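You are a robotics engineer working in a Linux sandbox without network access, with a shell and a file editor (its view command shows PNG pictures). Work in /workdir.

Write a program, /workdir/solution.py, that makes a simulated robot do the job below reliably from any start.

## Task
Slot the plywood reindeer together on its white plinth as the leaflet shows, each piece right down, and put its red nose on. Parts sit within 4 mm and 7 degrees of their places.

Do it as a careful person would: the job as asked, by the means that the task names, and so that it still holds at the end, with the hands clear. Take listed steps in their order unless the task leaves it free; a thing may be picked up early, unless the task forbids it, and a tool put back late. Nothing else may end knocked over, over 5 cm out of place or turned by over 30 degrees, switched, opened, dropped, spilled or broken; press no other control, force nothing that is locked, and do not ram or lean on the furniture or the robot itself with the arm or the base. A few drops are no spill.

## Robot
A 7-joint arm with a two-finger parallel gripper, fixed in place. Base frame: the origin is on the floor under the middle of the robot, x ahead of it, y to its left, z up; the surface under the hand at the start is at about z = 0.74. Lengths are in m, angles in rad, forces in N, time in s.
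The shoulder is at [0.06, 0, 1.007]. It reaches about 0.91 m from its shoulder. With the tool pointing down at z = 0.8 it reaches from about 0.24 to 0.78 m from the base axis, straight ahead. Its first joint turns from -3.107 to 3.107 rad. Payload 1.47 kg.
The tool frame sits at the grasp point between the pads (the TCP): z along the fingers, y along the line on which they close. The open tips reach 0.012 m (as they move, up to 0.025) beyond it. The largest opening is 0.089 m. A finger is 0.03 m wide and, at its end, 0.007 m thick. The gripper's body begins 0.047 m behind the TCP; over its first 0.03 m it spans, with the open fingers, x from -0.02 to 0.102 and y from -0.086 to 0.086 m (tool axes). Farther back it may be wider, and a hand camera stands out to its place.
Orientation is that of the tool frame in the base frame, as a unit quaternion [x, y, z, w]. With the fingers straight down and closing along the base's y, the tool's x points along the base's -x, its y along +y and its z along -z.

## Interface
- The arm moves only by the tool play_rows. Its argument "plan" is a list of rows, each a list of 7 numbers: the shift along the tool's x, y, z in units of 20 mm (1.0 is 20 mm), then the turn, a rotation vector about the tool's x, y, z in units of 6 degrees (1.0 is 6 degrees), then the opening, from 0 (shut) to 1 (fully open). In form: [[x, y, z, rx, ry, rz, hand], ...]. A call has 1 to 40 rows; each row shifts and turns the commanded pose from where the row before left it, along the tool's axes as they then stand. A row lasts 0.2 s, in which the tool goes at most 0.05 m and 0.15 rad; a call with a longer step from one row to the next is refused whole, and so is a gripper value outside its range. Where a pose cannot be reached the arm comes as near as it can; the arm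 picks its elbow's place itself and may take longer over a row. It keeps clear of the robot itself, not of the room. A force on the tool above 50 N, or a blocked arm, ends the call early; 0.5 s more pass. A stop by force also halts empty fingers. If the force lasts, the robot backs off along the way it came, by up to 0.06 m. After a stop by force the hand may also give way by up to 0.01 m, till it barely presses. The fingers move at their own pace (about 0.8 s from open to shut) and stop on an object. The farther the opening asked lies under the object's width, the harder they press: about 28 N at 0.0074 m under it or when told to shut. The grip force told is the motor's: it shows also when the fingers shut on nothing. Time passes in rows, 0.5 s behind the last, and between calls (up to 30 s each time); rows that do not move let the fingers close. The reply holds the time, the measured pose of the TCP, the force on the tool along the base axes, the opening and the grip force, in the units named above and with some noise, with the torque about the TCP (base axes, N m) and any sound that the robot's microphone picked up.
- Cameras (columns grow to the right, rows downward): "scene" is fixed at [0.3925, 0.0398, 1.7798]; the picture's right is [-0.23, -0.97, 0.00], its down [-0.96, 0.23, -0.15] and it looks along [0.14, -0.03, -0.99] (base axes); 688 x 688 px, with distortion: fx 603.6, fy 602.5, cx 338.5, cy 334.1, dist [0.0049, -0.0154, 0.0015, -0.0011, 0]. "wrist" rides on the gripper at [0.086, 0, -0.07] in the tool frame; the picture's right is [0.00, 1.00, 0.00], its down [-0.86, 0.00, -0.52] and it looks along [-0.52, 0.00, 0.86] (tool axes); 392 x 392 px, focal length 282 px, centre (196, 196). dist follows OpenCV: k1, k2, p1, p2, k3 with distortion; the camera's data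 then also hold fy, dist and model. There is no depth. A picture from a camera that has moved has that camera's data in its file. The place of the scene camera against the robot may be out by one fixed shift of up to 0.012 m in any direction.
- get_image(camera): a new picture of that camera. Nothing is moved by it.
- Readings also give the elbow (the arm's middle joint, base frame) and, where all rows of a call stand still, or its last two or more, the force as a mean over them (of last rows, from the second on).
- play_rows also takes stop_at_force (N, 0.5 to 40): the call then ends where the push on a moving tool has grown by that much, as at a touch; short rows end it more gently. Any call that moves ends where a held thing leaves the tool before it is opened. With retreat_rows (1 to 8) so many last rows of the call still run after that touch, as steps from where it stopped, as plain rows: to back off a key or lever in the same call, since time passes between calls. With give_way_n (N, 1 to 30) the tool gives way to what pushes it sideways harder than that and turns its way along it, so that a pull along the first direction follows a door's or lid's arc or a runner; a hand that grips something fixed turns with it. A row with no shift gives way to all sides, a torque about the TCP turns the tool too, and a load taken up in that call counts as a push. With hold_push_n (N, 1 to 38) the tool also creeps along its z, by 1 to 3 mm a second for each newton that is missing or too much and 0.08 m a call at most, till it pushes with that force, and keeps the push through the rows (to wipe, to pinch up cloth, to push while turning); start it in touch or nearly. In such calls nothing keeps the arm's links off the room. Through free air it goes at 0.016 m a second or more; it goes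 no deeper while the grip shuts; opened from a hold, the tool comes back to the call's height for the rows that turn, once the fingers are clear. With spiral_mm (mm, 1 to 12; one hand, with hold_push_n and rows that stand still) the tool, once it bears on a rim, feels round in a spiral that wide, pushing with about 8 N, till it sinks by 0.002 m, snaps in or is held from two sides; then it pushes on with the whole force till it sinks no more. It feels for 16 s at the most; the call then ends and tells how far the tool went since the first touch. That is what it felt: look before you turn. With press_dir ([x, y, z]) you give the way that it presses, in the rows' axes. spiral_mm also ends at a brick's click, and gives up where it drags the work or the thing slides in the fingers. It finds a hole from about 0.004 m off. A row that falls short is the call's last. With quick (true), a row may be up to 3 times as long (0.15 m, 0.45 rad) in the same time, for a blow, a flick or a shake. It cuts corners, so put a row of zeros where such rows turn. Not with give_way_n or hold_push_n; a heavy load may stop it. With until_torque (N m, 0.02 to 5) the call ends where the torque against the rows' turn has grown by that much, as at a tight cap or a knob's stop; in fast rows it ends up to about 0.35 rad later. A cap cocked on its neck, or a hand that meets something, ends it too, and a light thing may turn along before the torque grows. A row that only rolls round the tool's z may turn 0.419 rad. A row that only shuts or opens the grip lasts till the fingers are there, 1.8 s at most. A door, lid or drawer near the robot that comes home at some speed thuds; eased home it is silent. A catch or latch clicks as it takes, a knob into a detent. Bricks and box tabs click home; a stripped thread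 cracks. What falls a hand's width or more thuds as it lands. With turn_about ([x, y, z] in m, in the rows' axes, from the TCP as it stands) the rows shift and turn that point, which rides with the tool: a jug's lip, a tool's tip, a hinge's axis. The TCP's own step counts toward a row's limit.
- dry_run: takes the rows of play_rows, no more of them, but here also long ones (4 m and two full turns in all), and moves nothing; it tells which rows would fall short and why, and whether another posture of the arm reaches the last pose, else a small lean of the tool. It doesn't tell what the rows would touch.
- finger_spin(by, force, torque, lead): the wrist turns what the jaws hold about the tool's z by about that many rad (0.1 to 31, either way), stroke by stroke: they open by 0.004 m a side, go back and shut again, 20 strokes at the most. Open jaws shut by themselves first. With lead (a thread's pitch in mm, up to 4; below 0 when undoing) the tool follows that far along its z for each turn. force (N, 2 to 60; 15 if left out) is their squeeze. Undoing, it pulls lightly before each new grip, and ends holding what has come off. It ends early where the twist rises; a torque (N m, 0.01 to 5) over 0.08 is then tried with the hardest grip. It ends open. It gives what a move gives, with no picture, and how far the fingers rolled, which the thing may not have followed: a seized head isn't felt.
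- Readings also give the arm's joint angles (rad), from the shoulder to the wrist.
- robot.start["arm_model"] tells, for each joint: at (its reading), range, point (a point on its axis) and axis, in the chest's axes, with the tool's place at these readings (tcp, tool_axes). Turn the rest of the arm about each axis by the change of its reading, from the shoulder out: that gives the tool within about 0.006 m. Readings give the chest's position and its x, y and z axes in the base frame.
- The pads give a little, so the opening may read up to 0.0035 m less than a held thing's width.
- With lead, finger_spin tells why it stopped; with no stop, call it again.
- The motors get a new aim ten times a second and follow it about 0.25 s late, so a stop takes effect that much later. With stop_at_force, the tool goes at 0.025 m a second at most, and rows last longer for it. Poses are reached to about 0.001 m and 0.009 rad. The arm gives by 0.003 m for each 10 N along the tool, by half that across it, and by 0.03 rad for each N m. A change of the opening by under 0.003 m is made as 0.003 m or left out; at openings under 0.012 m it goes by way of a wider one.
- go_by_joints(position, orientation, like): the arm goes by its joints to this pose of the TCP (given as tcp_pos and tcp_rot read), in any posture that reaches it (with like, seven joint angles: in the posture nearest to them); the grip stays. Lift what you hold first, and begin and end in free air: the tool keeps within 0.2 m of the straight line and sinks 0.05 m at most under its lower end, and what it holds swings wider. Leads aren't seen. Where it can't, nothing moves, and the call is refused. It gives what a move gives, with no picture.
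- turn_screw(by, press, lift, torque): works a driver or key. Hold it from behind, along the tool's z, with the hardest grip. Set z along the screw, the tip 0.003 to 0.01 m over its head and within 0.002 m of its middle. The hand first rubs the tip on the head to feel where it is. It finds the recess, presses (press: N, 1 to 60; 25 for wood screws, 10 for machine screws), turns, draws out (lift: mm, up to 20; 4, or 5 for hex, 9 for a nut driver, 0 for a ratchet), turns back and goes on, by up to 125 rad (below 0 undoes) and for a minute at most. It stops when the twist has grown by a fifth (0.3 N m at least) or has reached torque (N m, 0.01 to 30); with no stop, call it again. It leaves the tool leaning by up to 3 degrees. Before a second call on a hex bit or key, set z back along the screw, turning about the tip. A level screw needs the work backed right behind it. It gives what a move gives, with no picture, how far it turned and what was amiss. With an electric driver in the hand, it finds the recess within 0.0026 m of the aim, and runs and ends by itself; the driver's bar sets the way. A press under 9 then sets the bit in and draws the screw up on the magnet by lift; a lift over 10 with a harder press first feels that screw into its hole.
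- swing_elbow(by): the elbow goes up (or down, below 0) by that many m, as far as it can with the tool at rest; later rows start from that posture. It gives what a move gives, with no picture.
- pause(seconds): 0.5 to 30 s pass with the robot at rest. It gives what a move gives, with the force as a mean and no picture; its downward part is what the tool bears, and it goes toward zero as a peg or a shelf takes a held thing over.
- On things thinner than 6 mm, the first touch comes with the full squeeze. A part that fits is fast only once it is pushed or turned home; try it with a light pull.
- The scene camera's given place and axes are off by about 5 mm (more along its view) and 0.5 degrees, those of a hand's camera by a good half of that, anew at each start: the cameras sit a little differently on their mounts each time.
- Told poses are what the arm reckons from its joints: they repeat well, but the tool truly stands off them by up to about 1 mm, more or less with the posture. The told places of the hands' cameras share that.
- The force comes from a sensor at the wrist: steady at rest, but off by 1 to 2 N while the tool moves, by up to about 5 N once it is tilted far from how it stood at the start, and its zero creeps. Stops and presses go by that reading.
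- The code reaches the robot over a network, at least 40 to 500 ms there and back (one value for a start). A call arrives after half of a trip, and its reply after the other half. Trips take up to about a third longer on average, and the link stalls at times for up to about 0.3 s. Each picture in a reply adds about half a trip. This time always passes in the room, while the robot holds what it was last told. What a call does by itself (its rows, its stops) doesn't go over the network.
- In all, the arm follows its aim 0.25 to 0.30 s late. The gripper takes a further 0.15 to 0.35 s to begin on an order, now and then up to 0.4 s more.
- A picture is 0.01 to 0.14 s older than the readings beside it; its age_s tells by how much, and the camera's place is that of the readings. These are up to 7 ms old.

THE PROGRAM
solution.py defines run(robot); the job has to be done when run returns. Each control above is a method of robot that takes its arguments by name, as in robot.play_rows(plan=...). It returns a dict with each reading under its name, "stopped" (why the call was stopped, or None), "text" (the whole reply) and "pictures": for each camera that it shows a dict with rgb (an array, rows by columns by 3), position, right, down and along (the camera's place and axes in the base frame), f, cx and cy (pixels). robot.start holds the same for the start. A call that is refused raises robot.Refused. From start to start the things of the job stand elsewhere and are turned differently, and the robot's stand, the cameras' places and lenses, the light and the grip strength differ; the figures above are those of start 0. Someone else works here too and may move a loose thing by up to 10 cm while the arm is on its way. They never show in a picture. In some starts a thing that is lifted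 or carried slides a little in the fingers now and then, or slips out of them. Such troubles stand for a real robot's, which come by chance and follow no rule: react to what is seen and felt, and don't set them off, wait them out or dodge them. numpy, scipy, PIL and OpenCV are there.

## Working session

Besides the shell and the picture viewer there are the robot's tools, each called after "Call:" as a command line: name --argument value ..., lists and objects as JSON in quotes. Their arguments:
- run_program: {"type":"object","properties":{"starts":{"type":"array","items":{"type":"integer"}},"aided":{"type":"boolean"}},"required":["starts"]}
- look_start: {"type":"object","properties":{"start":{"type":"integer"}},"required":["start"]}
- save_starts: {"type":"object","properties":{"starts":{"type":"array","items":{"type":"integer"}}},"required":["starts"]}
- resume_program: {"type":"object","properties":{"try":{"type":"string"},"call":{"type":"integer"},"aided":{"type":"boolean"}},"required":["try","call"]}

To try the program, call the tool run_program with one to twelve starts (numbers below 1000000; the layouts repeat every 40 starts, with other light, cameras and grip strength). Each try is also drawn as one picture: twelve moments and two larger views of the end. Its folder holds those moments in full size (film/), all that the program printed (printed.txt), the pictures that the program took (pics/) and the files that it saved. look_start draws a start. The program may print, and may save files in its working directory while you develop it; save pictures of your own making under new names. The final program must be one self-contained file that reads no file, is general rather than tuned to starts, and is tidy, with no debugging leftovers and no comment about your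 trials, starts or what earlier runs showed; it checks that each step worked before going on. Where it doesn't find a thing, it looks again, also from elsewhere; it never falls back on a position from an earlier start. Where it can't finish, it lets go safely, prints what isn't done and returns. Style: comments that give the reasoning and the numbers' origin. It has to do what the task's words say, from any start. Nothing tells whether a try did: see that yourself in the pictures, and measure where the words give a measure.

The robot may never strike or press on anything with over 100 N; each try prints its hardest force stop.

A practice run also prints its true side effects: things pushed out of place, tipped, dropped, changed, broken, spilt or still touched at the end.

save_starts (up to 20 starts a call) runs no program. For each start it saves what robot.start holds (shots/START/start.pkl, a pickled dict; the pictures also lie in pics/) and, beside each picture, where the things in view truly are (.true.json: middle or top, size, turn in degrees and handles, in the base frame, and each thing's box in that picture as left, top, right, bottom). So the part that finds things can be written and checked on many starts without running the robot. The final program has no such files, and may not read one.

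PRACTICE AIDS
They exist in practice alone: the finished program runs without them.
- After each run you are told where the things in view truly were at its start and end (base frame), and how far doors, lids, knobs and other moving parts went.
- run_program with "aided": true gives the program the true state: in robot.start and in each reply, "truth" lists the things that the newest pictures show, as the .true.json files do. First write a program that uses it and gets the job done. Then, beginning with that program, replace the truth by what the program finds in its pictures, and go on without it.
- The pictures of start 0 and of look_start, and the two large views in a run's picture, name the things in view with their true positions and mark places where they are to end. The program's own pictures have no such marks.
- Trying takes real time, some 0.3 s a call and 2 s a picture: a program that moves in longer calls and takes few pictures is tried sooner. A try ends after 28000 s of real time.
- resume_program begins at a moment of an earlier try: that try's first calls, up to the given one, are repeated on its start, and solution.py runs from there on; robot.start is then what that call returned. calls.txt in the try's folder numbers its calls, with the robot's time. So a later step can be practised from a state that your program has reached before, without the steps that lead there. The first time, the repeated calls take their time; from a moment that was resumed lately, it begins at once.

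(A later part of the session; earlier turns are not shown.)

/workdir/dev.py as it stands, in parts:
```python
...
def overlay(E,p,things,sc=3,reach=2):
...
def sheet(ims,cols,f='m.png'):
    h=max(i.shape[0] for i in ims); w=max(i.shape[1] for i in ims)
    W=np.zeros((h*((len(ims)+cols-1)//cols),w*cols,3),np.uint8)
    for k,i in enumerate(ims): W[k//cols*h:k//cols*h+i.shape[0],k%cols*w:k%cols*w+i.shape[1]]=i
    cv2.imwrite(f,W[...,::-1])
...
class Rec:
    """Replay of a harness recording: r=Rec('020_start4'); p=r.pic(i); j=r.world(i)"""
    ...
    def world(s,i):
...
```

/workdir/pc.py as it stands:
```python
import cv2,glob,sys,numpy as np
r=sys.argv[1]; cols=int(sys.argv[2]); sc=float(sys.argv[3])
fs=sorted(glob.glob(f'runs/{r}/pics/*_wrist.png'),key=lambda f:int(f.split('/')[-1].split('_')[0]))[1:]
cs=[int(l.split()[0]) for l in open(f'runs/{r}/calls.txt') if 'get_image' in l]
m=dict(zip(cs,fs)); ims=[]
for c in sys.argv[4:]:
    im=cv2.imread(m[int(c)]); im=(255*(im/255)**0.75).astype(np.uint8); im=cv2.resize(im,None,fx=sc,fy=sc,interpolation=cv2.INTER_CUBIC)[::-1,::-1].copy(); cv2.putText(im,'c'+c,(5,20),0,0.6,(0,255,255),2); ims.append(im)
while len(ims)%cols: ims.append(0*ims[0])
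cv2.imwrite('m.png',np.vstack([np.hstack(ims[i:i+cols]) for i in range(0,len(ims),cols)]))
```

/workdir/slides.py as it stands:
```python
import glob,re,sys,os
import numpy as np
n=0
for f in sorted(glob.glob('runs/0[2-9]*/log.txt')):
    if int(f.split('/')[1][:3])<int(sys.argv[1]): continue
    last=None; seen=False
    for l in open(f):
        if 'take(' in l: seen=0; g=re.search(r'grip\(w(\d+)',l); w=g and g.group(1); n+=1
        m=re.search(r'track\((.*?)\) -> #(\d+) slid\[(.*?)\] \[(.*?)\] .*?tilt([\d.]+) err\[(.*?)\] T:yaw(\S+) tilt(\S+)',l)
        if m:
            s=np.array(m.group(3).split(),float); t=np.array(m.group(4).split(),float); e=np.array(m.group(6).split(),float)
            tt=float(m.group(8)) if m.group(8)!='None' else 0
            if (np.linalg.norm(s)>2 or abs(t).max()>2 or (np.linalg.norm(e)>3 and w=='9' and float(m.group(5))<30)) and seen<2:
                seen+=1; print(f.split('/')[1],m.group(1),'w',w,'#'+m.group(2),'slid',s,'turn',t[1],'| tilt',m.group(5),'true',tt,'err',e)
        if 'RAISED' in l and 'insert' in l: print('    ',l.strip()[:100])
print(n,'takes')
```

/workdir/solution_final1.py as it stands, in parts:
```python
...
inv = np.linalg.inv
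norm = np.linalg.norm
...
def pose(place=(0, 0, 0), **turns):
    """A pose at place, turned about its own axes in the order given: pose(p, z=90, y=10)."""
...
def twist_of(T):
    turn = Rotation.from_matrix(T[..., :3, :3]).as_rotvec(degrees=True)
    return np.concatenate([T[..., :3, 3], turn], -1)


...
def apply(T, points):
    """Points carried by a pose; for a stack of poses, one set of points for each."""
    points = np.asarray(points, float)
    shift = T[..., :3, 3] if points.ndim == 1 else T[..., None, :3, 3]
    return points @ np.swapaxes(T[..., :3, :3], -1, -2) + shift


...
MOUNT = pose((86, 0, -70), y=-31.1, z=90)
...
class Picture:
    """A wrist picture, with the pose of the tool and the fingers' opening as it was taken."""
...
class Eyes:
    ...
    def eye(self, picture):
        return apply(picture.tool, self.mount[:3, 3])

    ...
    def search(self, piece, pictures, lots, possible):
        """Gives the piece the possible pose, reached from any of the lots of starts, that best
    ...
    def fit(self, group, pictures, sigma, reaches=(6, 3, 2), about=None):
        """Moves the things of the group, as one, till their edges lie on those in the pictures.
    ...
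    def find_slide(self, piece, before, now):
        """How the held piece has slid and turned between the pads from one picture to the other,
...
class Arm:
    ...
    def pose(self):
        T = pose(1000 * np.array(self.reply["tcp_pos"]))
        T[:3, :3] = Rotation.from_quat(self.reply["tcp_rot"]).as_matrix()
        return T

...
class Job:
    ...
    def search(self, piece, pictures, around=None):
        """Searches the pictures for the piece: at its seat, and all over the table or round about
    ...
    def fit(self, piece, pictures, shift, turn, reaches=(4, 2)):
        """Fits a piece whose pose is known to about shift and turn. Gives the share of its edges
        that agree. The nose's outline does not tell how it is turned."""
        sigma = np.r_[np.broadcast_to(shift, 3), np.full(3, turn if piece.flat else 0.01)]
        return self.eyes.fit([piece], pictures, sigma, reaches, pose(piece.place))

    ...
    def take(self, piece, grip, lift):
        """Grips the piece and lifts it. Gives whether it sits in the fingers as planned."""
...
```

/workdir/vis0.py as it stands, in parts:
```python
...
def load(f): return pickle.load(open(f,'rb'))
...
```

```bash
cd /workdir && cat src/b_kit.py
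```

```text
# --------------------------------------------------------------------------------------------------
# The kit. Its measures were taken from wrist pictures rectified onto the faces of the parts.
# A piece's frame has x along the ply, y across it and z up, with the origin at its lower edge.
# --------------------------------------------------------------------------------------------------

def mirrored(half):
    return half + [(-x, z) for x, z in reversed(half)]


def rounded(length, width, radius):
    """The outline of a rectangle with round corners."""
    return [(sx * (length / 2 - radius) + radius * np.cos(np.radians(start + a)),
             sz * (width / 2 - radius) + radius * np.sin(np.radians(start + a)))
            for sx, sz, start in ((1, 1, 0), (-1, 1, 90), (-1, -1, 180), (1, -1, 270))
            for a in (0, 22.5, 45, 67.5, 90)]


PLY = 9.0
LEGS = mirrored([
    (8.3, 57), (15.1, 49.1), (26.9, 13.5), (26, 2.5), (27.5, 0), (40.5, 0), (42, 2.5), (42.2, 12.1),
    (29.8, 69.2), (28.6, 92.2), (20.9, 102), (6.4, 102), (5, 99.5), (5, 80)])
SADDLE = mirrored([(5, 24.5), (5, 2.6), (7, 0.3), (28.7, 0.5), (28.7, 26.1), (17.9, 45.7)])
EARS = mirrored([
    (5, 12), (5, 2.5), (6.9, 0), (14.9, 0.2), (18.9, 11.5), (34.1, 13.6), (45.1, 29.5), (28, 31.2),
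    (14.4, 25)])
ANTLERS = mirrored([
    (5, 13.9), (5, 2.5), (7, 0), (15.7, 0.4), (15.9, 26.3), (24.8, 40.5), (45.3, 48.6),
    (52.5, 65.1), (51.4, 69.3), (47.7, 70.8), (44.3, 69.4), (42.8, 66.6), (38.2, 55.7), (31, 52.9),
    (29.6, 56.9), (32.9, 65.3), (28.7, 86.9), (26.7, 90), (23.4, 90.7), (20.4, 89.3), (19, 86),
    (21.1, 71.9), (15, 76.4), (10.6, 76.5), (8, 72.8), (9.4, 68.6), (19.8, 59.4), (18.4, 47.6),
    (5.3, 27)])
BODY = [
    (-65.2, 0.5), (-52, 0.5), (-50, 2.7), (-50, 22), (-40, 22), (-40, 2.7), (-38, 0.5), (38, 0.5),
    (40, 2.7), (40, 22), (50, 22), (50, 2.7), (52, 0.5), (60.5, 0.3), (75.8, 16.5), (79.8, 60.4),
    (87.9, 82.6), (123.9, 82.7), (133.7, 90.4), (133.2, 103.4), (109, 103.5), (100.6, 111.9),
    (97.7, 125.5), (92, 125.7), (89, 123.7), (89.7, 113.4), (79.9, 113.6), (79.4, 123.1),
    (77.6, 125.7), (68, 125.7), (65.2, 123.5), (65.8, 115.5), (55.9, 115.7), (55.4, 123.6),
    (53.8, 126), (46.8, 125), (42.8, 107.9), (38.3, 70.4), (28.2, 56.4), (-1.7, 56.9), (-2.5, 53.7),
    (-2.5, 44.3), (-12.8, 44.4), (-13, 54.1), (-14.8, 56.5), (-58.4, 56.8), (-72.4, 70.1),
    (-86.9, 75.4), (-86.7, 60.9), (-77.2, 47.7), (-79.4, 14.6)]
NOSE = Ball(radius=10.5, height=19.0, hole=3.5)

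# Where a piece is taken by its faces: (x, z) of the fingertips, the best place first. Deep grips
# hold best; the flanks of saddle and ears let the fingers pass beside the body.
FACE_HOLDS = {
    "legs": [(0, 45), (0, 62), (-20, 75), (20, 75), (-30, 20), (30, 20)],
    "body": [(2, 21), (10, 31), (60, 76), (-45, 30), (60, 30), (105, 90)],
    "saddle": [(-23, 14), (23, 14), (0, 26)],
    "ears": [(-23, 11.5), (23, 11.5), (0, 12)],
    "antlers": [(-22, 32), (22, 32), (0, 21), (-25, 45), (25, 45)]}
# Where a piece that lies flat is taken by two opposite edges: (x, z) midway between them, the
# direction from one to the other in degrees off x, the width there, and the play to either side.
# The edges are parallel, or a side faces a corner: from a taper the pads would squeeze it out.
EDGE_HOLDS = {
    "legs": [(0, 82, 0, 59, 8), (-28, 37, -15, 17, 8), (28, 37, 15, 17, 8),
             (-34, 7, 0, 16, 0), (34, 7, 0, 16, 0)],
    "body": [(14, 28.5, 90, 56, 8), (-28, 28.5, 90, 56, 8), (62, 78, -20, 46, 4),
             (-42, 30, 45, 75, 0)],
    "saddle": [(0, 13, 0, 57.4, 8), (0, 23, 90, 45.4, 16), (-2, 17, 29, 62.6, 0),
               (2, 17, -29, 62.6, 0)],
    "ears": [(0, 12.5, 90, 25, 8), (-30, 22, 82, 18.3, 4), (30, 22, -82, 18.3, 4)],
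    "antlers": [(0, 13, 0, 31.6, 8), (-28, 64, 24, 44, 4), (28, 64, -24, 44, 4),
                (-32, 68.6, 68, 47, 4), (32, 68.6, -68, 47, 4)]}
# Where the nose's centre lies on the pads: beside their middle, and behind their tips. Only with
# the nose near a corner can the hand lean far without the pads touching the table.
BALL_HOLDS = [(0, 7), (0, 5.5), (-5, 5.5), (5, 5.5), (-10, 5), (10, 5)]
PEG = (122.2, 0, 103.6)  # its foot on the body's snout
PLINTH_HEIGHT = 26.0
BOARD_THICKNESS = 9.0
TABLE_END = 650.0  # either side of the board's middle; a wall or another table follows


class Thing:
    """Something in the room. Its shapes are matched with pictures; its rest only takes up room.
    Its skin is a cloud of points on all of these, grain apart."""

    def __init__(self, name, colour, shapes, rest=(), grain=3.0, at=None):
        self.name, self.colour, self.grain = name, colour, grain
        self.shapes, self.solids = shapes, [*shapes, *rest]
        self.pose = at  # None if unknown; in the base frame, or in the tool frame while it is held
        self.held = False

    @cached_property
    def skin(self):
        return np.vstack([solid.skin(self.grain) for solid in self.solids])

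    @cached_property
    def patches(self):
        """About a hundred patches, whatever the thing's size."""
        area = norm(self.shapes[0].patches(2.0)[1], axis=1).sum()
        return self.shapes[0].patches(np.sqrt(area / 100))

    @cached_property
    def core(self):
        """Points 3 mm under the surface. What the thing merely touches stays away from these."""
        points, areas = self.shapes[0].patches(2.5)
        points = points - 3 * unit(areas)
        if isinstance(self.shapes[0], Ball):
            return points[areas[:, 2] > 0]  # the lower half has the hole for a peg
        return points[cKDTree(self.shapes[0].skin(1.0)).query(points)[0] > 2.7]

    @cached_property
    def middle(self):
        if isinstance(self.shapes[0], Ball):
            return self.shapes[0].centre
        points, areas = self.shapes[0].patches(2.0)
        return np.average(points, 0, norm(areas, axis=1))

    @property
    def place(self):
        return apply(self.pose, self.middle)

    def pose_at(self, tool):
        """Its pose in the base frame when the tool is at the given pose."""
        return tool @ self.pose if self.held else self.pose


class Piece(Thing):
    """A part to be put on. It ends at seat in its parent's frame, after sliding down by travel.
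    Turned about its upright by any multiple of symmetry (degrees) it is the same. rails: where
    those that hold it up on the board begin and end, and their height."""

    def __init__(self, name, colour, shapes, parent, seat, travel, symmetry, rails=None):
        super().__init__(name, colour, shapes)
        self.parent, self.seat, self.travel, self.rails = parent, seat, travel, rails
        self.kind = name.split()[-1]
        self.flat = isinstance(shapes[0], Prism)
        self.twins = np.array([pose(z=angle) for angle in range(0, 360, symmetry)])

    def distinct(self, poses, count):
        """The first count poses that are unlike all before them, by 12 mm at some point."""
        marks = self.middle + 35 * np.eye(3) * self.flat
        points, kept = apply(poses, marks), []
        left = np.ones(len(poses), bool)
        while left.any() and len(kept) < count:
            kept.append(poses[left.argmax()])
            gaps = norm(points[:, None] - apply(kept[-1] @ self.twins, marks), axis=-1)
            left &= gaps.max(2).min(1) > 12
        return np.array(kept)


def make_kit():
    """The board, the plinth, and the pieces in the leaflet's order. Board and plinth have their
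    origins in the middle of their tops; the plinth's x points to the reindeer's head."""
    level = pose(x=90)
    slab = Prism(mirrored([(380, -150), (380, 150)]), BOARD_THICKNESS,
                 raised(level, -BOARD_THICKNESS / 2), creases=False)
    board = Thing("board", "board", [slab], grain=5.0)
    mortises = [[(x - 5.2, z - 8.5), (x + 5.2, z - 8.5), (x + 5.2, z + 8.5), (x - 5.2, z + 8.5)]
                for x in (-45, 45) for z in (-34, 34)]
    upper = Prism(rounded(204, 114, 15), 20, raised(level, -10), mortises, creases=False)
    lower = Prism(rounded(210, 120, 18), 14, raised(level, -19), creases=False)
    plinth = Thing("plinth", "white", [upper], [lower], grain=5.0)

    def crosswise(name, colour, outline, parent, x, z, travel, rails):
        seat = pose((x, 0, z), z=90)
        return Piece(name, colour, [Prism(outline, PLY)], parent, seat, travel, 180, rails)

    # A piece is seated when the floors of the two slots meet; its travel is their joint depth.
    body = Piece("body", "brown", [Prism(BODY, PLY)], plinth, pose((0, 0, 46)), 44, 360,
                 (-72, 68, 12))
    return board, plinth, [
        crosswise("front legs", "brown", LEGS, plinth, 45, -12, 12, (-48, 48, 12)),
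        crosswise("hind legs", "brown", LEGS, plinth, -45, -12, 12, (-48, 48, 12)),
        body,
        crosswise("saddle", "red", SADDLE, body, -7.7, 20.5, 36, (-32, 32, 9)),
        crosswise("ears", "brown", EARS, body, 60.5, 103.8, 22, (-32, 32, 9)),
        crosswise("antlers", "cream", ANTLERS, body, 84.6, 100.3, 25.5, (-32, 32, 9)),
        Piece("nose", "red", [NOSE], body, pose(PEG), 11, 15)]


def make_leaflet(board):
    """Not the leaflet itself but all the room it may take, in the board's frame: it stands behind
    the board, up to 90 mm off its middle, is 420 mm wide and leans back by 35 degrees."""
    sheet = box((-310, 310), (0, 4), (0, 330), pose((0, 150, -BOARD_THICKNESS), x=-35))
    return Thing("leaflet", None, [], [sheet], grain=8.0, at=board.pose)


def make_racks(board, plinth, pieces):
    """What is glued to the board, in its frame: bars round the plinth, and two rails beside each
    piece or a block under the nose, taken from where the pieces stand at first."""
    floor = inv(board.pose) @ raised(plinth.pose, -PLINTH_HEIGHT)
    parts = []
    for side in (-1, 1):
        parts.append(box((-62, 62), (60.5 * side, 72 * side), (0, 8), floor))
        parts.append(box((105.5 * side, 117 * side), (-36, 36), (0, 8), floor))
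    for piece in pieces:
        if piece.pose is None or angle_between(piece.pose[:3, 2], UP) > 10:
            continue
        T = inv(board.pose) @ piece.pose
        floor = pose((*T[:2, 3], 0), z=heading(T[:3, 0]) * piece.flat)
        if piece.flat:
            *length, height = piece.rails
            parts += [box(length, (5 * side, 12 * side), (0, height), floor) for side in (-1, 1)]
        else:
            parts.append(box((-12, 12), (-12, 12), (0, 8), floor))
            parts.append(box((-2, 2), (-2, 2), (8, 18), floor))
    return Thing("racks", "board", [], parts, at=board.pose)


def fingertip(opening):
    """How far the tips reach beyond the TCP: the fingers swing on links 55 mm long."""
    return np.sqrt(55.0 ** 2 - (opening / 2 - 8.9) ** 2) - 30.0


def finger_limits(opening):
    """The two fingers as boxes in the tool frame: thin ends, thick roots, and the links behind."""
    tip, y = fingertip(opening), opening / 2
    limits = [((-15, 15), (y, y + 7), (tip - 14, tip)),
              ((-15, 15), (y, y + 14), (tip - 50, tip - 14)),
              ((-18, 18), (y, y + 26), (tip - 60, tip - 48)),
              ((-18, 18), (y, y + 52 - opening / 9), (tip - 105, tip - 60))]
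    return [(x, sorted(np.multiply(y, side)), z) for x, y, z in limits for side in (-1, 1)]


def make_fingers(opening):
    """The fingers as a calibrated wrist camera sees them; their ends show 2.5 mm short of their
    reach, and their side toward the camera is a little wider than the pads."""
    profile = np.array([(0, -37), (8.6, -37), (8.6, -16.7), (7.5, -16.7), (7.5, 0), (0, 0)])
    profile += (opening / 2, fingertip(opening) - 2.5)
    ends = [Prism(profile, 29.4, pose((0.6, 0, 0), z=side), bevel=0, creases=False)
            for side in (-90, 90)]
    roots = [box(x, y, (z[0], min(z[1], profile[0, 1] + 2)))
             for x, y, z in finger_limits(opening)[2:]]
    fingers = Thing("fingers", "black", ends, roots, at=np.eye(4))
    fingers.held = True
    return fingers
```

```bash
cd /workdir && sed -i 's/    for l in open(f):/    for l in open(f):\n        l=re.sub(" +"," ",l)/' slides.py && python3 slides.py 26 | cut -c1-150
```

```text
029_start2 saddle w 57 #45 slid [-0.3  0.  -0.5] turn 0.3 | tilt 0.8 true 0.0 err [-0.  -2.5  0.8]
029_start21 body w 9 #26 slid [0. 0. 0.] turn -0.0 | tilt 0.7 true 0.0 err [ 1.  -2.1 -2.1]
029_start3 ears w 9 #54 slid [-0.3  0.   2.1] turn 4.0 | tilt 2.8 true 2.0 err [-0.4  0.7  0.9]
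030_start0 hind legs w 9 #23 slid [0.  0.1 4. ] turn 1.0 | tilt 1.0 true 4.0 err [ 2.7 -0.  15.2]
030_start0 hind legs w 9 #24 slid [-0.   0.1  4.5] turn -0.1 | tilt 1.0 true 3.0 err [ 2.   0.3 15.1]
     293.4 c185 insert RAISED Setback('stopped in row 3: the arm was blocked; the commanded pose is now t
030_start0 saddle w 9 #58 slid [-1.2 -0.1  4.7] turn -6.0 | tilt 5.8 true 6.0 err [-0.9  0.6 -1.5]
030_start1 saddle w 57 #63 slid [-9.6 -0.   5.4] turn -0.0 | tilt 31.1 true 90.0 err [123.9 342.8 340.8]
031_start1 ears w 17 #10 slid [ 2.7 -0.  12.1] turn 10.0 | tilt 172.2 true 171.0 err [ 1.9  0.1 -9.1]
031_start1 ears w 17 #11 slid [ 2.4 -0.  12.8] turn 9.0 | tilt 171.2 true 171.0 err [ 1.7  0.2 -9.8]
032_start15 hind legs w 59 #53 slid [-2.1 -0.   2.1] turn -0.1 | tilt 5.2 true 6.0 err [-0.2  0.5  0.9]
032_start15 ears w 9 #76 slid [ 0.  -0.   8.5] turn 0.0 | tilt 1.2 true 2.0 err [3.3 0.4 3.2]
032_start16 hind legs w 9 #19 slid [ 0.  -0.1 10. ] turn 0.0 | tilt 0.4 true 1.0 err [  0.6   0.4 -10. ]
032_start19 saddle w 9 #34 slid [ 1.7 -0.1  9.1] turn -2.0 | tilt 2.0 true 3.0 err [-1.3  0.5  0.8]
032_start19 saddle w 9 #35 slid [1.8 0.1 9. ] turn -3.0 | tilt 1.0 true 1.0 err [-0.8  0.4  0.3]
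032_start19 ears w 9 #54 slid [0.3 0.  2.3] turn 3.1 | tilt 3.1 true 4.0 err [ 0.6 -0.2  1.2]
032_start22 hind legs w 9 #18 slid [ 0.   0.1 11. ] turn 0.0 | tilt 0.2 true 2.0 err [ 0.3 -0.  -2.2]
032_start22 hind legs w 9 #19 slid [ 0.   0.1 11. ] turn 0.0 | tilt 0.2 true 2.0 err [ 0.  -0.3 -2.4]
032_start22 ears w 9 #43 slid [ 0.  -0.8  6.5] turn 0.0 | tilt 0.6 true 15.0 err [ 6.6  0.6 19. ]
032_start22 ears w 9 #44 slid [ 0.2 -0.7  4.7] turn 3.0 | tilt 3.4 true 9.0 err [ 9.3  0.4 15.7]
     312.6 c196 insert RAISED Setback('the ears does not go into its slot')
032_start24 front legs w 9 #11 slid [-0.1  0.1 11.5] turn 0.0 | tilt 0.4 true 1.0 err [ -0.4  -0.3 -11.4]
034_start25 ears w 9 #43 slid [-0.2 -0.   1.7] turn 3.0 | tilt 3.3 true 0.0 err [ 0.1  0.6 -1.4]
034_start26 front legs w 9 #11 slid [0.1 0.1 4.5] turn -0.1 | tilt 0.3 true 0.0 err [0.  0.3 0.7]
034_start27 saddle w 9 #35 slid [ 0.5 -0.3  2.1] turn -3.0 | tilt 2.8 true 3.0 err [ 0.8  0.2 -0.6]
034_start27 nose w 21 #59 slid [ 0.2 -0.  45. ] turn -0.0 | tilt 0.2 true 1.0 err [  0.5  -0.2 -47.7]
034_start28 front legs w 9 #11 slid [0.  0.  3.5] turn -0.0 | tilt 0.2 true 0.0 err [-0.6  0.7  1.4]
034_start28 body w 9 #27 slid [-0.7 -0.   3.2] turn 1.9 | tilt 2.0 true 2.0 err [ 0.1 -0.   2.2]
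     604.9 c365 insert RAISED Setback('the nose does not go into its slot')
034_start29 front legs w 9 #11 slid [-0.1  0.1 16.5] turn -0.0 | tilt 0.4 true 1.0 err [ -0.5  -0.5 -16.2]
034_start30 body w 9 #27 slid [-1.5  0.1  7. ] turn 3.9 | tilt 4.0 true 4.0 err [-0.1 -0.9  0.6]
034_start33 ears w 9 #43 slid [-0.2  0.   1.7] turn 3.0 | tilt 3.0 true 0.0 err [-0.7 -0.6 -0.9]
034_start34 front legs w 9 #11 slid [-0.  -0.1  5. ] turn 0.0 | tilt 0.2 true 0.0 err [0.  0.4 0.5]
034_start34 body w 9 #27 slid [-0.5 -0.   3.9] turn 1.2 | tilt 1.0 true 2.0 err [ 0.  -0.7  1.6]
034_start34 antlers w 9 #51 slid [ 0.3 -0.   3.2] turn 2.0 | tilt 2.0 true 3.0 err [-0.  -0.3 -0.6]
035_start20 body w 9 #37 slid [-0. -0.  0.] turn -0.0 | tilt 0.3 true 0.0 err [ 0.2 -1.6  2.6]
036_start25 hind legs w 59 #48 slid [-2.7 -0.2  1.4] turn 0.3 | tilt 5.3 true 6.0 err [ 0.  -0.   1.2]
036_start27 front legs w 9 #11 slid [-0.1 -0.2 24. ] turn 0.0 | tilt 0.4 true 1.0 err [-10.6   0.7  13. ]
036_start27 front legs w 9 #12 slid [-0.1 -0.2 23.5] turn 0.0 | tilt 1.0 true 0.0 err [-11.4   0.2  12. ]
     219.3 c73 insert RAISED Setback('the front legs does not go into its slot')
036_start27 front legs w 9 #31 slid [-0.  -0.  17.5] turn 0.0 | tilt 0.3 true 0.0 err [  0.1   0.2 -17.9]
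036_start27 hind legs w 9 #39 slid [-0.  -0.1 16. ] turn 0.0 | tilt 0.4 true 1.0 err [ -0.8  -0.3 -16.8]
036_start27 antlers w 9 #103 slid [0.2 0.5 1.2] turn -1.9 | tilt 1.9 true 18.0 err [-3.1 -0.2 20.3]
036_start29 hind legs w 9 #19 slid [-0.1  0.1 14.5] turn 0.0 | tilt 0.3 true 0.0 err [ -0.6  -0.3 -14.6]
036_start34 ears w 18 #59 slid [-7.   0.8  3.7] turn 0.6 | tilt 0.6 true 2.0 err [ 0.7 -4.8 -0.7]
037_start18 front legs w 9 #11 slid [-0.4  1.2  5. ] turn -0.8 | tilt 1.1 true 28.0 err [  4.7 -22.   37.8]
037_start18 front legs w 9 #12 slid [ 0.  -0.  23.5] turn 0.0 | tilt 0.2 true 20.0 err [  9.3 -15.4  26.7]
     103.3 c52 insert RAISED Slipped('the piece slipped out of the fingers')
037_start18 ears w 18 #68 slid [0.2 0.  3.8] turn -0.1 | tilt 87.0 true 92.0 err [1.9 0.7 1.5]
037_start18 ears w 18 #69 slid [-0.2  0.1  3.7] turn -0.1 | tilt 90.1 true 95.0 err [ 0.7 -0.2  1.6]
037_start20 front legs w 59 #22 slid [ 0.3 -0.1  3.6] turn -0.3 | tilt 3.5 true 1.0 err [0.2 0.5 1.4]
037_start22 body w 9 #37 slid [-0.  -0.1  0. ] turn -0.1 | tilt 0.6 true 0.0 err [ 0.6 -1.9  2.4]
037_start22 saddle w 9 #46 slid [0.  0.1 6. ] turn 0.0 | tilt 0.4 true 0.0 err [ 0.  -0.7  2. ]
037_start22 ears w 18 #65 slid [-3.  -1.   3.4] turn -0.8 | tilt 0.8 true 2.0 err [ 0.7 -1.6  0.9]
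     777.4 c502 insert RAISED Setback('cannot get the nose to go in')
037_start25 front legs w 16 #21 slid [ 0.7 -1.   2. ] turn -0.8 | tilt 99.7 true 94.0 err [ 0.2 -0.7 -1.6]
037_start25 front legs w 16 #22 slid [ 1.  -2.9 -1.3] turn -3.2 | tilt 87.2 true 85.0 err [ 0.1 -0.   1.1]
037_start27 body w 9 #27 slid [-3.6 -0.2  4. ] turn -2.0 | tilt 1.6 true 3.0 err [-0.4 -1.4 -0.8]
037_start29 front legs w 17 #22 slid [2.  0.1 2.4] turn 0.1 | tilt 91.8 true 92.0 err [-0.9 -0.7 -0.3]
037_start29 body w 9 #55 slid [-4.8 -0.1  4.7] turn -3.0 | tilt 3.2 true 4.0 err [-0.7 -1.3 -2.3]
037_start30 body w 9 #37 slid [-0.7 -0.   3.2] turn 2.0 | tilt 2.4 true 2.0 err [-0.5  0.2  0.3]
037_start30 ears w 18 #102 slid [-1.7  0.4  1. ] turn 0.1 | tilt 0.8 true 1.0 err [-0.1 -2.5 -0.5]
037_start30 antlers w 9 #110 slid [ 0.  -0.1  1.3] turn 2.1 | tilt 2.3 true 2.0 err [-0.2  0.7 -0.1]
037_start34 ears w 9 #69 slid [ 0.3 -0.1  8.5] turn -0.0 | tilt 157.9 true 158.0 err [ 1.3 -0.5  2.1]
037_start34 ears w 9 #70 slid [ 0.2 -0.2  9. ] turn 0.0 | tilt 135.3 true 135.0 err [1.  0.9 1.4]
037_start34 antlers w 32 #97 slid [ 0.3 -0.3  2.4] turn -0.0 | tilt 3.4 true 4.0 err [-0.  -1.7 -0.4]
037_start34 nose w 21 #165 slid [ 0.  -0.2  2.5] turn 0.0 | tilt 89.2 true 86.0 err [-1.2  0.1  0.6]
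040_start140 front legs w 9 #11 slid [0. 0. 5.] turn 0.0 | tilt 0.4 true 0.0 err [0.7 0.9 1.1]
040_start140 ears w 9 #43 slid [-0.  -0.4 -0. ] turn 0.0 | tilt 0.4 true 16.0 err [ 4.4  1.2 22.3]
040_start140 ears w 9 #44 slid [ 1.8 -0.3 11.4] turn 15.0 | tilt 15.1 true 13.0 err [7.8 1.  9.5]
     395.8 c197 insert RAISED Setback('cannot get the ears to go in')
040_start140 antlers w 9 #70 slid [ 0.4 -0.1  1.2] turn 3.1 | tilt 2.8 true 3.0 err [0.4 0.4 1. ]
040_start148 ears w 9 #43 slid [0.3 0.  2.5] turn 3.9 | tilt 3.7 true 4.0 err [0.6 0.5 1.2]
606 takes
```

```bash
cd /workdir && sed -n 190,262p runs/039_start148/calls.txt | awk '{printf "%s:%s:%s  ", $1,$2,substr($4,1,5)} NR%10==0{print ""}'; echo; python3 pc.py 039_start148 5 1 $(awk '$4=="get_image" && $1>=198 && $1<=240 {print $1}' runs/039_start148/calls.txt | head -10)
```

```text
190:333.1:get_i  191:333.6:dry_r  192:335.3:play_  193:335.5:dry_r  194:339.0:play_  195:339.1:get_i  196:340.5:play_  197:345.4:play_  198:346.9:play_  199:347.0:get_i  
200:349.2:play_  201:349.3:get_i  202:349.7:dry_r  203:354.6:play_  204:357.1:play_  205:357.2:get_i  206:358.9:play_  207:361.5:play_  208:363.2:play_  209:363.3:get_i  
210:365.2:play_  211:367.7:play_  212:369.4:play_  213:369.5:get_i  214:371.5:play_  215:372.8:play_  216:374.4:play_  217:374.6:get_i  218:376.4:play_  219:378.3:play_  
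220:380.0:play_  221:380.1:get_i  222:381.9:play_  223:383.2:play_  224:384.9:play_  225:385.1:get_i  226:387.1:play_  227:389.5:play_  228:391.1:play_  229:392.9:play_  
230:393.9:go_by  231:395.0:pause  232:395.1:get_i  233:395.4:get_i  234:396.0:dry_r  235:402.1:play_  236:402.2:get_i  237:404.0:play_  238:407.2:play_  239:408.5:play_  
240:410.6:play_  241:414.8:play_  242:416.2:go_by  243:417.3:pause  244:419.0:play_  245:421.0:go_by  246:422.1:pause  247:422.2:get_i  248:424.0:go_by  249:425.1:pause  
250:425.2:get_i  251:427.7:go_by  252:428.8:pause  253:428.9:get_i  254:431.4:go_by  255:432.5:pause  256:432.6:get_i  257:435.1:go_by  258:436.2:pause  259:436.3:get_i  
260:438.6:go_by  261:439.7:pause  262:439.9:get_i  
```

View /workdir/m.png

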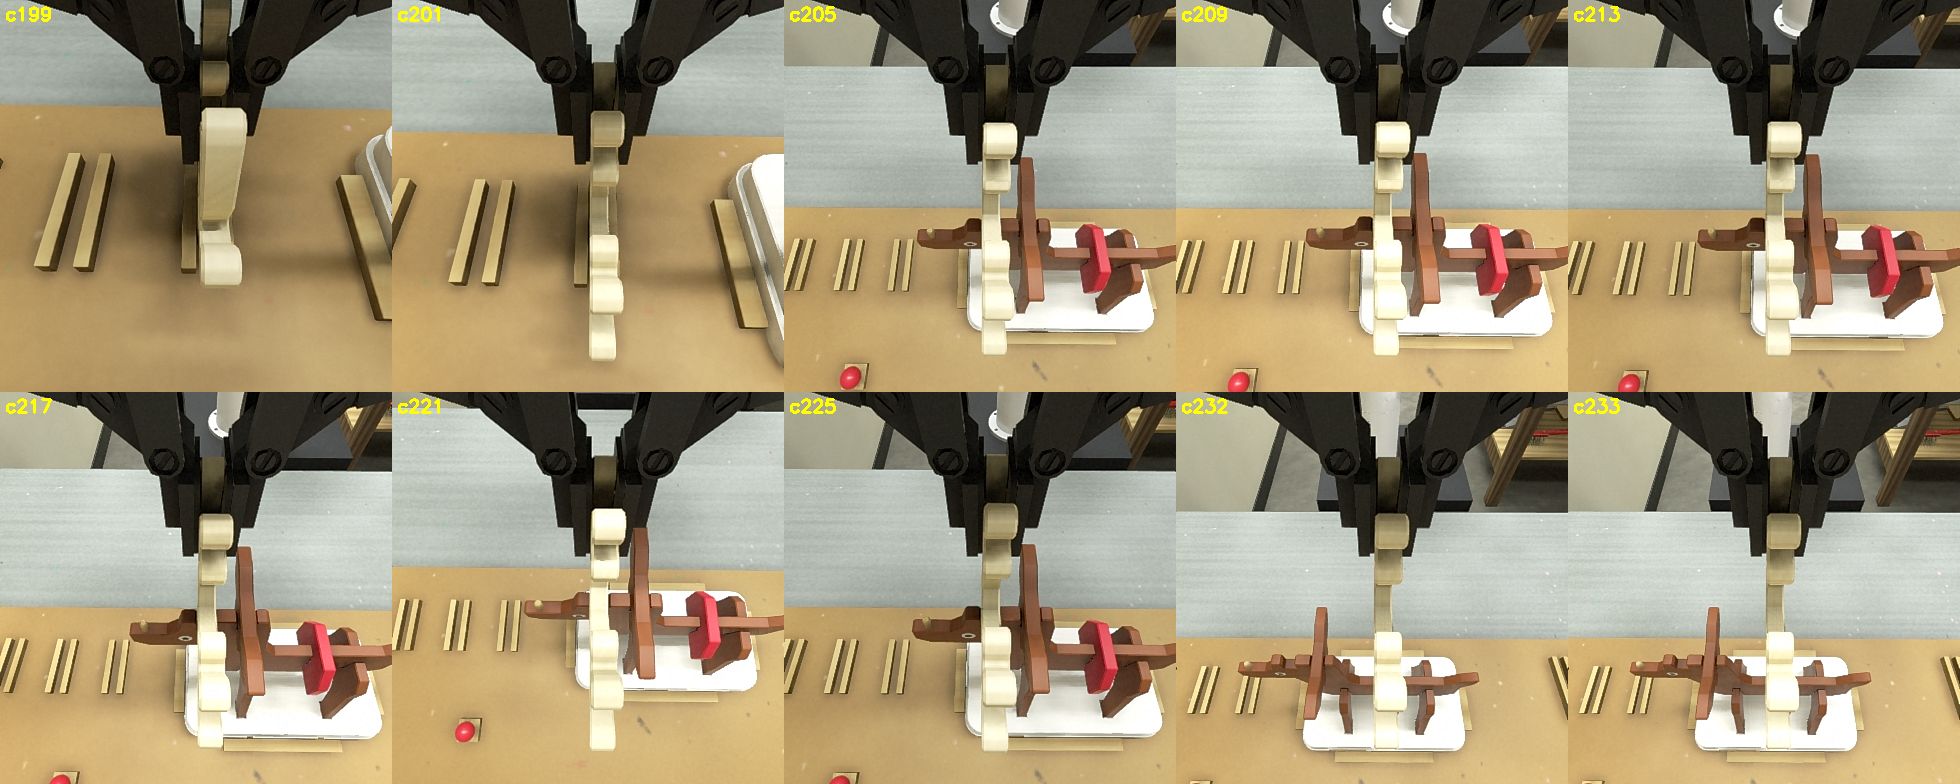

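```bash
cd /workdir && cat > t40.py <<'EOF'
from dev import *
import json
def old(run,c,width=9.0):
    fs=sorted(glob.glob(f'runs/{run}/pics/*_wrist.png'),key=lambda f:int(f.split('/')[-1].split('_')[0]))[1:]
    cs=[int(l.split()[0]) for l in open(f'runs/{run}/calls.txt') if 'get_image' in l]
    f=dict(zip(cs,fs))[c]; raw=json.load(open(f[:-4]+'.json')); raw['rgb']=cv2.imread(f)[...,::-1].copy()
    C=np.eye(4); C[:3,:3]=np.array([raw['right'],raw['down'],raw['along']]).T; C[:3,3]=1000*np.array(raw['position'])
    p=Picture(raw,(C@inv(MOUNT))[:3,3],width); p.name=f'c{c}'; return p
def grip_index(r,name):
    return next(i for i,e in enumerate(r.pics) if e['state']['things'][name][1])
if __name__=='__main__':
  ims=[]
  for rec,run,name,c0,cs in (('040_start148','039_start148','antlers',199,(201,205)),('040_start140','039_start140','front legs',38,(40,45)),('040_start140','039_start140','body',157,(159,163))):
    r=Rec(rec); i=grip_index(r,name); j=r.world(i); piece=j.by[name]; p0=old(run,c0)
    a=j.eyes.fit([piece],[p0],[.15,.5,.15,.4,.2,.4],about=pose((0,0,15))); first=piece.pose
    ims.append(overlay(j.eyes,p0,[piece],1.5))
    for c in cs:
        p=old(run,c); piece.pose=first; M=j.eyes.find_slide(piece,p0,p); piece.pose=M@piece.pose
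        b=j.eyes.fit([piece],[p],[.15,.5,.15,.4,.2,.4],about=pose((0,0,15)))
        print(name,c,round(a,2),round(b,2),'slid',piece.place-apply(first,piece.middle),twist_of(M)[4].round(1),'max',norm(apply(piece.pose,piece.skin)-apply(first,piece.skin),axis=1).max().round(1))
        ims.append(overlay(j.eyes,p,[piece],1.5))
  sheet(ims,3)
EOF
python3 t40.py
cat > agr.py <<'EOF'
import glob,re,sys
import numpy as np
rows=[]
for f in sorted(glob.glob('runs/0[2-9]*/log.txt')):
    if int(f.split('/')[1][:3])<30: continue
    prev=''; k=9; a0=None
    for l in open(f):
        l=re.sub(" +"," ",l)
        if 'take(' in l: k=0; g=re.search(r'grip\(w(\d+)',l); w=int(g.group(1))
        m=re.search(r'fit ([a-z ]+) \[#\d+\] ([\d.]+)',l)
        if m: a0,a=(a if 'a' in dir() else None),float(m.group(2))
        m=re.search(r'track\((.*?)\) -> #(\d+) slid\[(.*?)\] \[(.*?)\]',l)
        if m:
            k+=1
            if k==1: rows.append((a,a0,f.split('/')[1],m.group(1),w,m.group(2),np.array(m.group(3).split(),float),np.array(m.group(4).split(),float)[1], l[l.find('err'):].strip()))
rows.sort(key=lambda r:r[0]); print(len(rows))
for r in rows[:28]: print(*r)
print()
for r in rows:
    if np.linalg.norm(r[6])>3: print(*r)
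EOF
python3 agr.py
```

```text
antlers 201 0.81 0.66 slid [ 0.68  0.25 16.13] -8.0 max 23.8
antlers 205 0.81 0.63 slid [0.03 0.37 0.03] 0.0 max 0.7
front legs 40 0.88 0.78 slid [-0.12  0.03 31.  ] 0.0 max 31.0
front legs 45 0.88 0.83 slid [ 0.19 -0.01 26.5 ] 0.0 max 26.5
body 159 0.89 0.78 slid [-8.19  0.08  6.54] -6.0 max 21.9
body 163 0.89 0.74 slid [-8.2   0.11  6.54] -6.0 max 21.9
562
0.0 0.0 030_start0 nose 21 92 [-0.  0. -0.] 0.0 err[1.3 0.6 0.4] T:yaw-84.0 tilt0
0.0 0.0 032_start23 nose 21 58 [-0.  0. -0.] 0.0 err[ 1.2 -0.2 1.3] T:yaw-95.0 tilt1
0.07 0.05 037_start34 nose 21 164 [ 0. -0.  0.] 0.0 err[0.9 3.5 0.9] T:yaw50.0 tilt145
0.11 0.39 034_start33 nose 21 133 [-0.  0. -0.] 0.0 err[ 0. 0.2 -0.7] T:yaw172.0 tilt0
0.11 0.14 036_start29 saddle 20 45 [-0.  -0.1 -0. ] -0.0 err[ 5.5 -11.7 3.7] T:yaw-90.0 tilt26
0.13 0.21 030_start6 nose 21 329 [0.  0.2 0. ] 0.0 err[-0.4 -1.2 -0.8] T:yaw-121.0 tilt89
0.19 0.19 030_start6 nose 21 159 [0.  0.1 0. ] 0.0 err[ 0.5 1.8 -0.8] T:yaw-144.0 tilt147
0.19 0.89 036_start27 antlers 9 103 [0.2 0.5 1.2] -1.9 err[-3.1 -0.2 20.3] T:yaw-90.0 tilt18
0.23 0.28 034_start32 nose 21 58 [-0.  -0.  -0.1] 0.0 err[ 0.9 -0.3 0.9] T:yaw-83.0 tilt0
0.27 0.2 034_start33 nose 21 92 [-0.   0.1 -0. ] -0.0 err[-0. -0.1 0.6] T:yaw-68.0 tilt55
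0.28 0.25 037_start34 nose 21 188 [0.1 0.1 0.1] -0.0 err[0.2 2.1 0.7] T:yaw-14.0 tilt56
0.29 0.55 036_start32 nose 21 115 [-0.1 -0.1 -0.1] 0.0 err[-0.2 -0.4 0.3] T:yaw-81.0 tilt0
0.31 0.31 032_start18 nose 21 58 [-0.1 -0.  -0.1] 0.0 err[1. 0.1 1.3] T:yaw-83.0 tilt1
0.33 0.35 036_start30 nose 21 144 [-0.1  0.  -0.1] -0.0 err[ 0.3 1. -0.4] T:yaw-80.0 tilt0
0.33 0.42 037_start20 nose 21 80 [-0.  -0.1 -0. ] -0.0 err[ 1.2 -0.5 2.1] T:yaw-83.0 tilt0
0.33 0.3 037_start30 nose 21 117 [-0.1 -0.  -0.1] -0.0 err[ 0.8 0.6 -0.4] T:yaw-81.0 tilt1
0.35 0.3 030_start7 nose 21 116 [-0.1 -0.1 -0.1] 0.0 err[1.1 0.4 0.6] T:yaw-81.0 tilt0
0.38 0.68 032_start24 nose 21 64 [-0.1 -0.  -0.1] 0.0 err[ 0.1 -0.2 0.5] T:yaw-81.0 tilt0
0.38 0.4 037_start20 nose 21 109 [-0.1  0.  -0.1] 0.0 err[-0.3 0.6 2.1] T:yaw112.0 tilt55
0.38 0.21 037_start25 front legs 16 21 [ 0.7 -1.   2. ] -0.8 err[ 0.2 -0.7 -1.6] T:yaw143.0 tilt94
0.42 0.35 034_start34 nose 21 58 [-0.1 -0.2 -0.1] -0.0 err[ 0.4 -0.2 1.1] T:yaw-81.0 tilt1
0.43 0.32 030_start6 nose 21 434 [-0.1  0.  -0.1] -0.0 err[ 0.6 -0.1 -2. ] T:yaw43.0 tilt68
0.45 0.12 030_start6 nose 21 238 [-0.1  0.  -0.1] 0.0 err[-0. 0.1 0.4] T:yaw-94.0 tilt147
0.45 0.95 037_start18 nose 21 106 [-0.1  0.  -0.1] -0.0 err[ 1.1 -0.2 1.1] T:yaw-116.0 tilt1
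0.5 0.54 030_start6 nose 21 80 [-0.   0.1 -0. ] 0.0 err[-0.5 0.7 -0.1] T:yaw-90.0 tilt0
0.5 0.35 030_start6 nose 21 224 [-0.   0.1 -0. ] 0.0 err[ 0.9 -1. -1.3] T:yaw-169.0 tilt56
0.5 0.1 030_start6 nose 21 474 [-0.  0.  0.] 0.0 err[-0.4 0.4 0.6] T:yaw-57.0 tilt147
0.5 0.47 037_start27 nose 21 127 [-0.1 -0.  -0.1] 0.0 err[-0.7 0.4 -0.7] T:yaw-85.0 tilt0

0.52 0.59 037_start34 ears 9 69 [ 0.3 -0.1  8.5] -0.0 err[ 1.3 -0.5 2.1] T:yaw-101.0 tilt158
0.56 0.77 031_start1 ears 17 10 [ 2.7 -0.  12.1] 10.0 err[ 1.9 0.1 -9.1] T:yaw90.0 tilt171
0.7 0.68 037_start18 ears 18 68 [0.2 0.  3.8] -0.1 err[1.9 0.7 1.5] T:yaw15.0 tilt92
0.78 0.89 030_start0 hind legs 9 23 [0.  0.1 4. ] 1.0 err[ 2.7 -0. 15.2] T:yaw-90.0 tilt4
0.88 1.0 032_start15 ears 9 76 [ 0.  -0.   8.5] 0.0 err[3.3 0.4 3.2] T:yaw-89.0 tilt2
0.91 0.71 032_start19 saddle 9 34 [ 1.7 -0.1  9.1] -2.0 err[-1.3 0.5 0.8] T:yaw-89.0 tilt3
0.94 0.98 032_start22 hind legs 9 18 [ 0.   0.1 11. ] 0.0 err[ 0.3 -0. -2.2] T:yaw-90.0 tilt2
```

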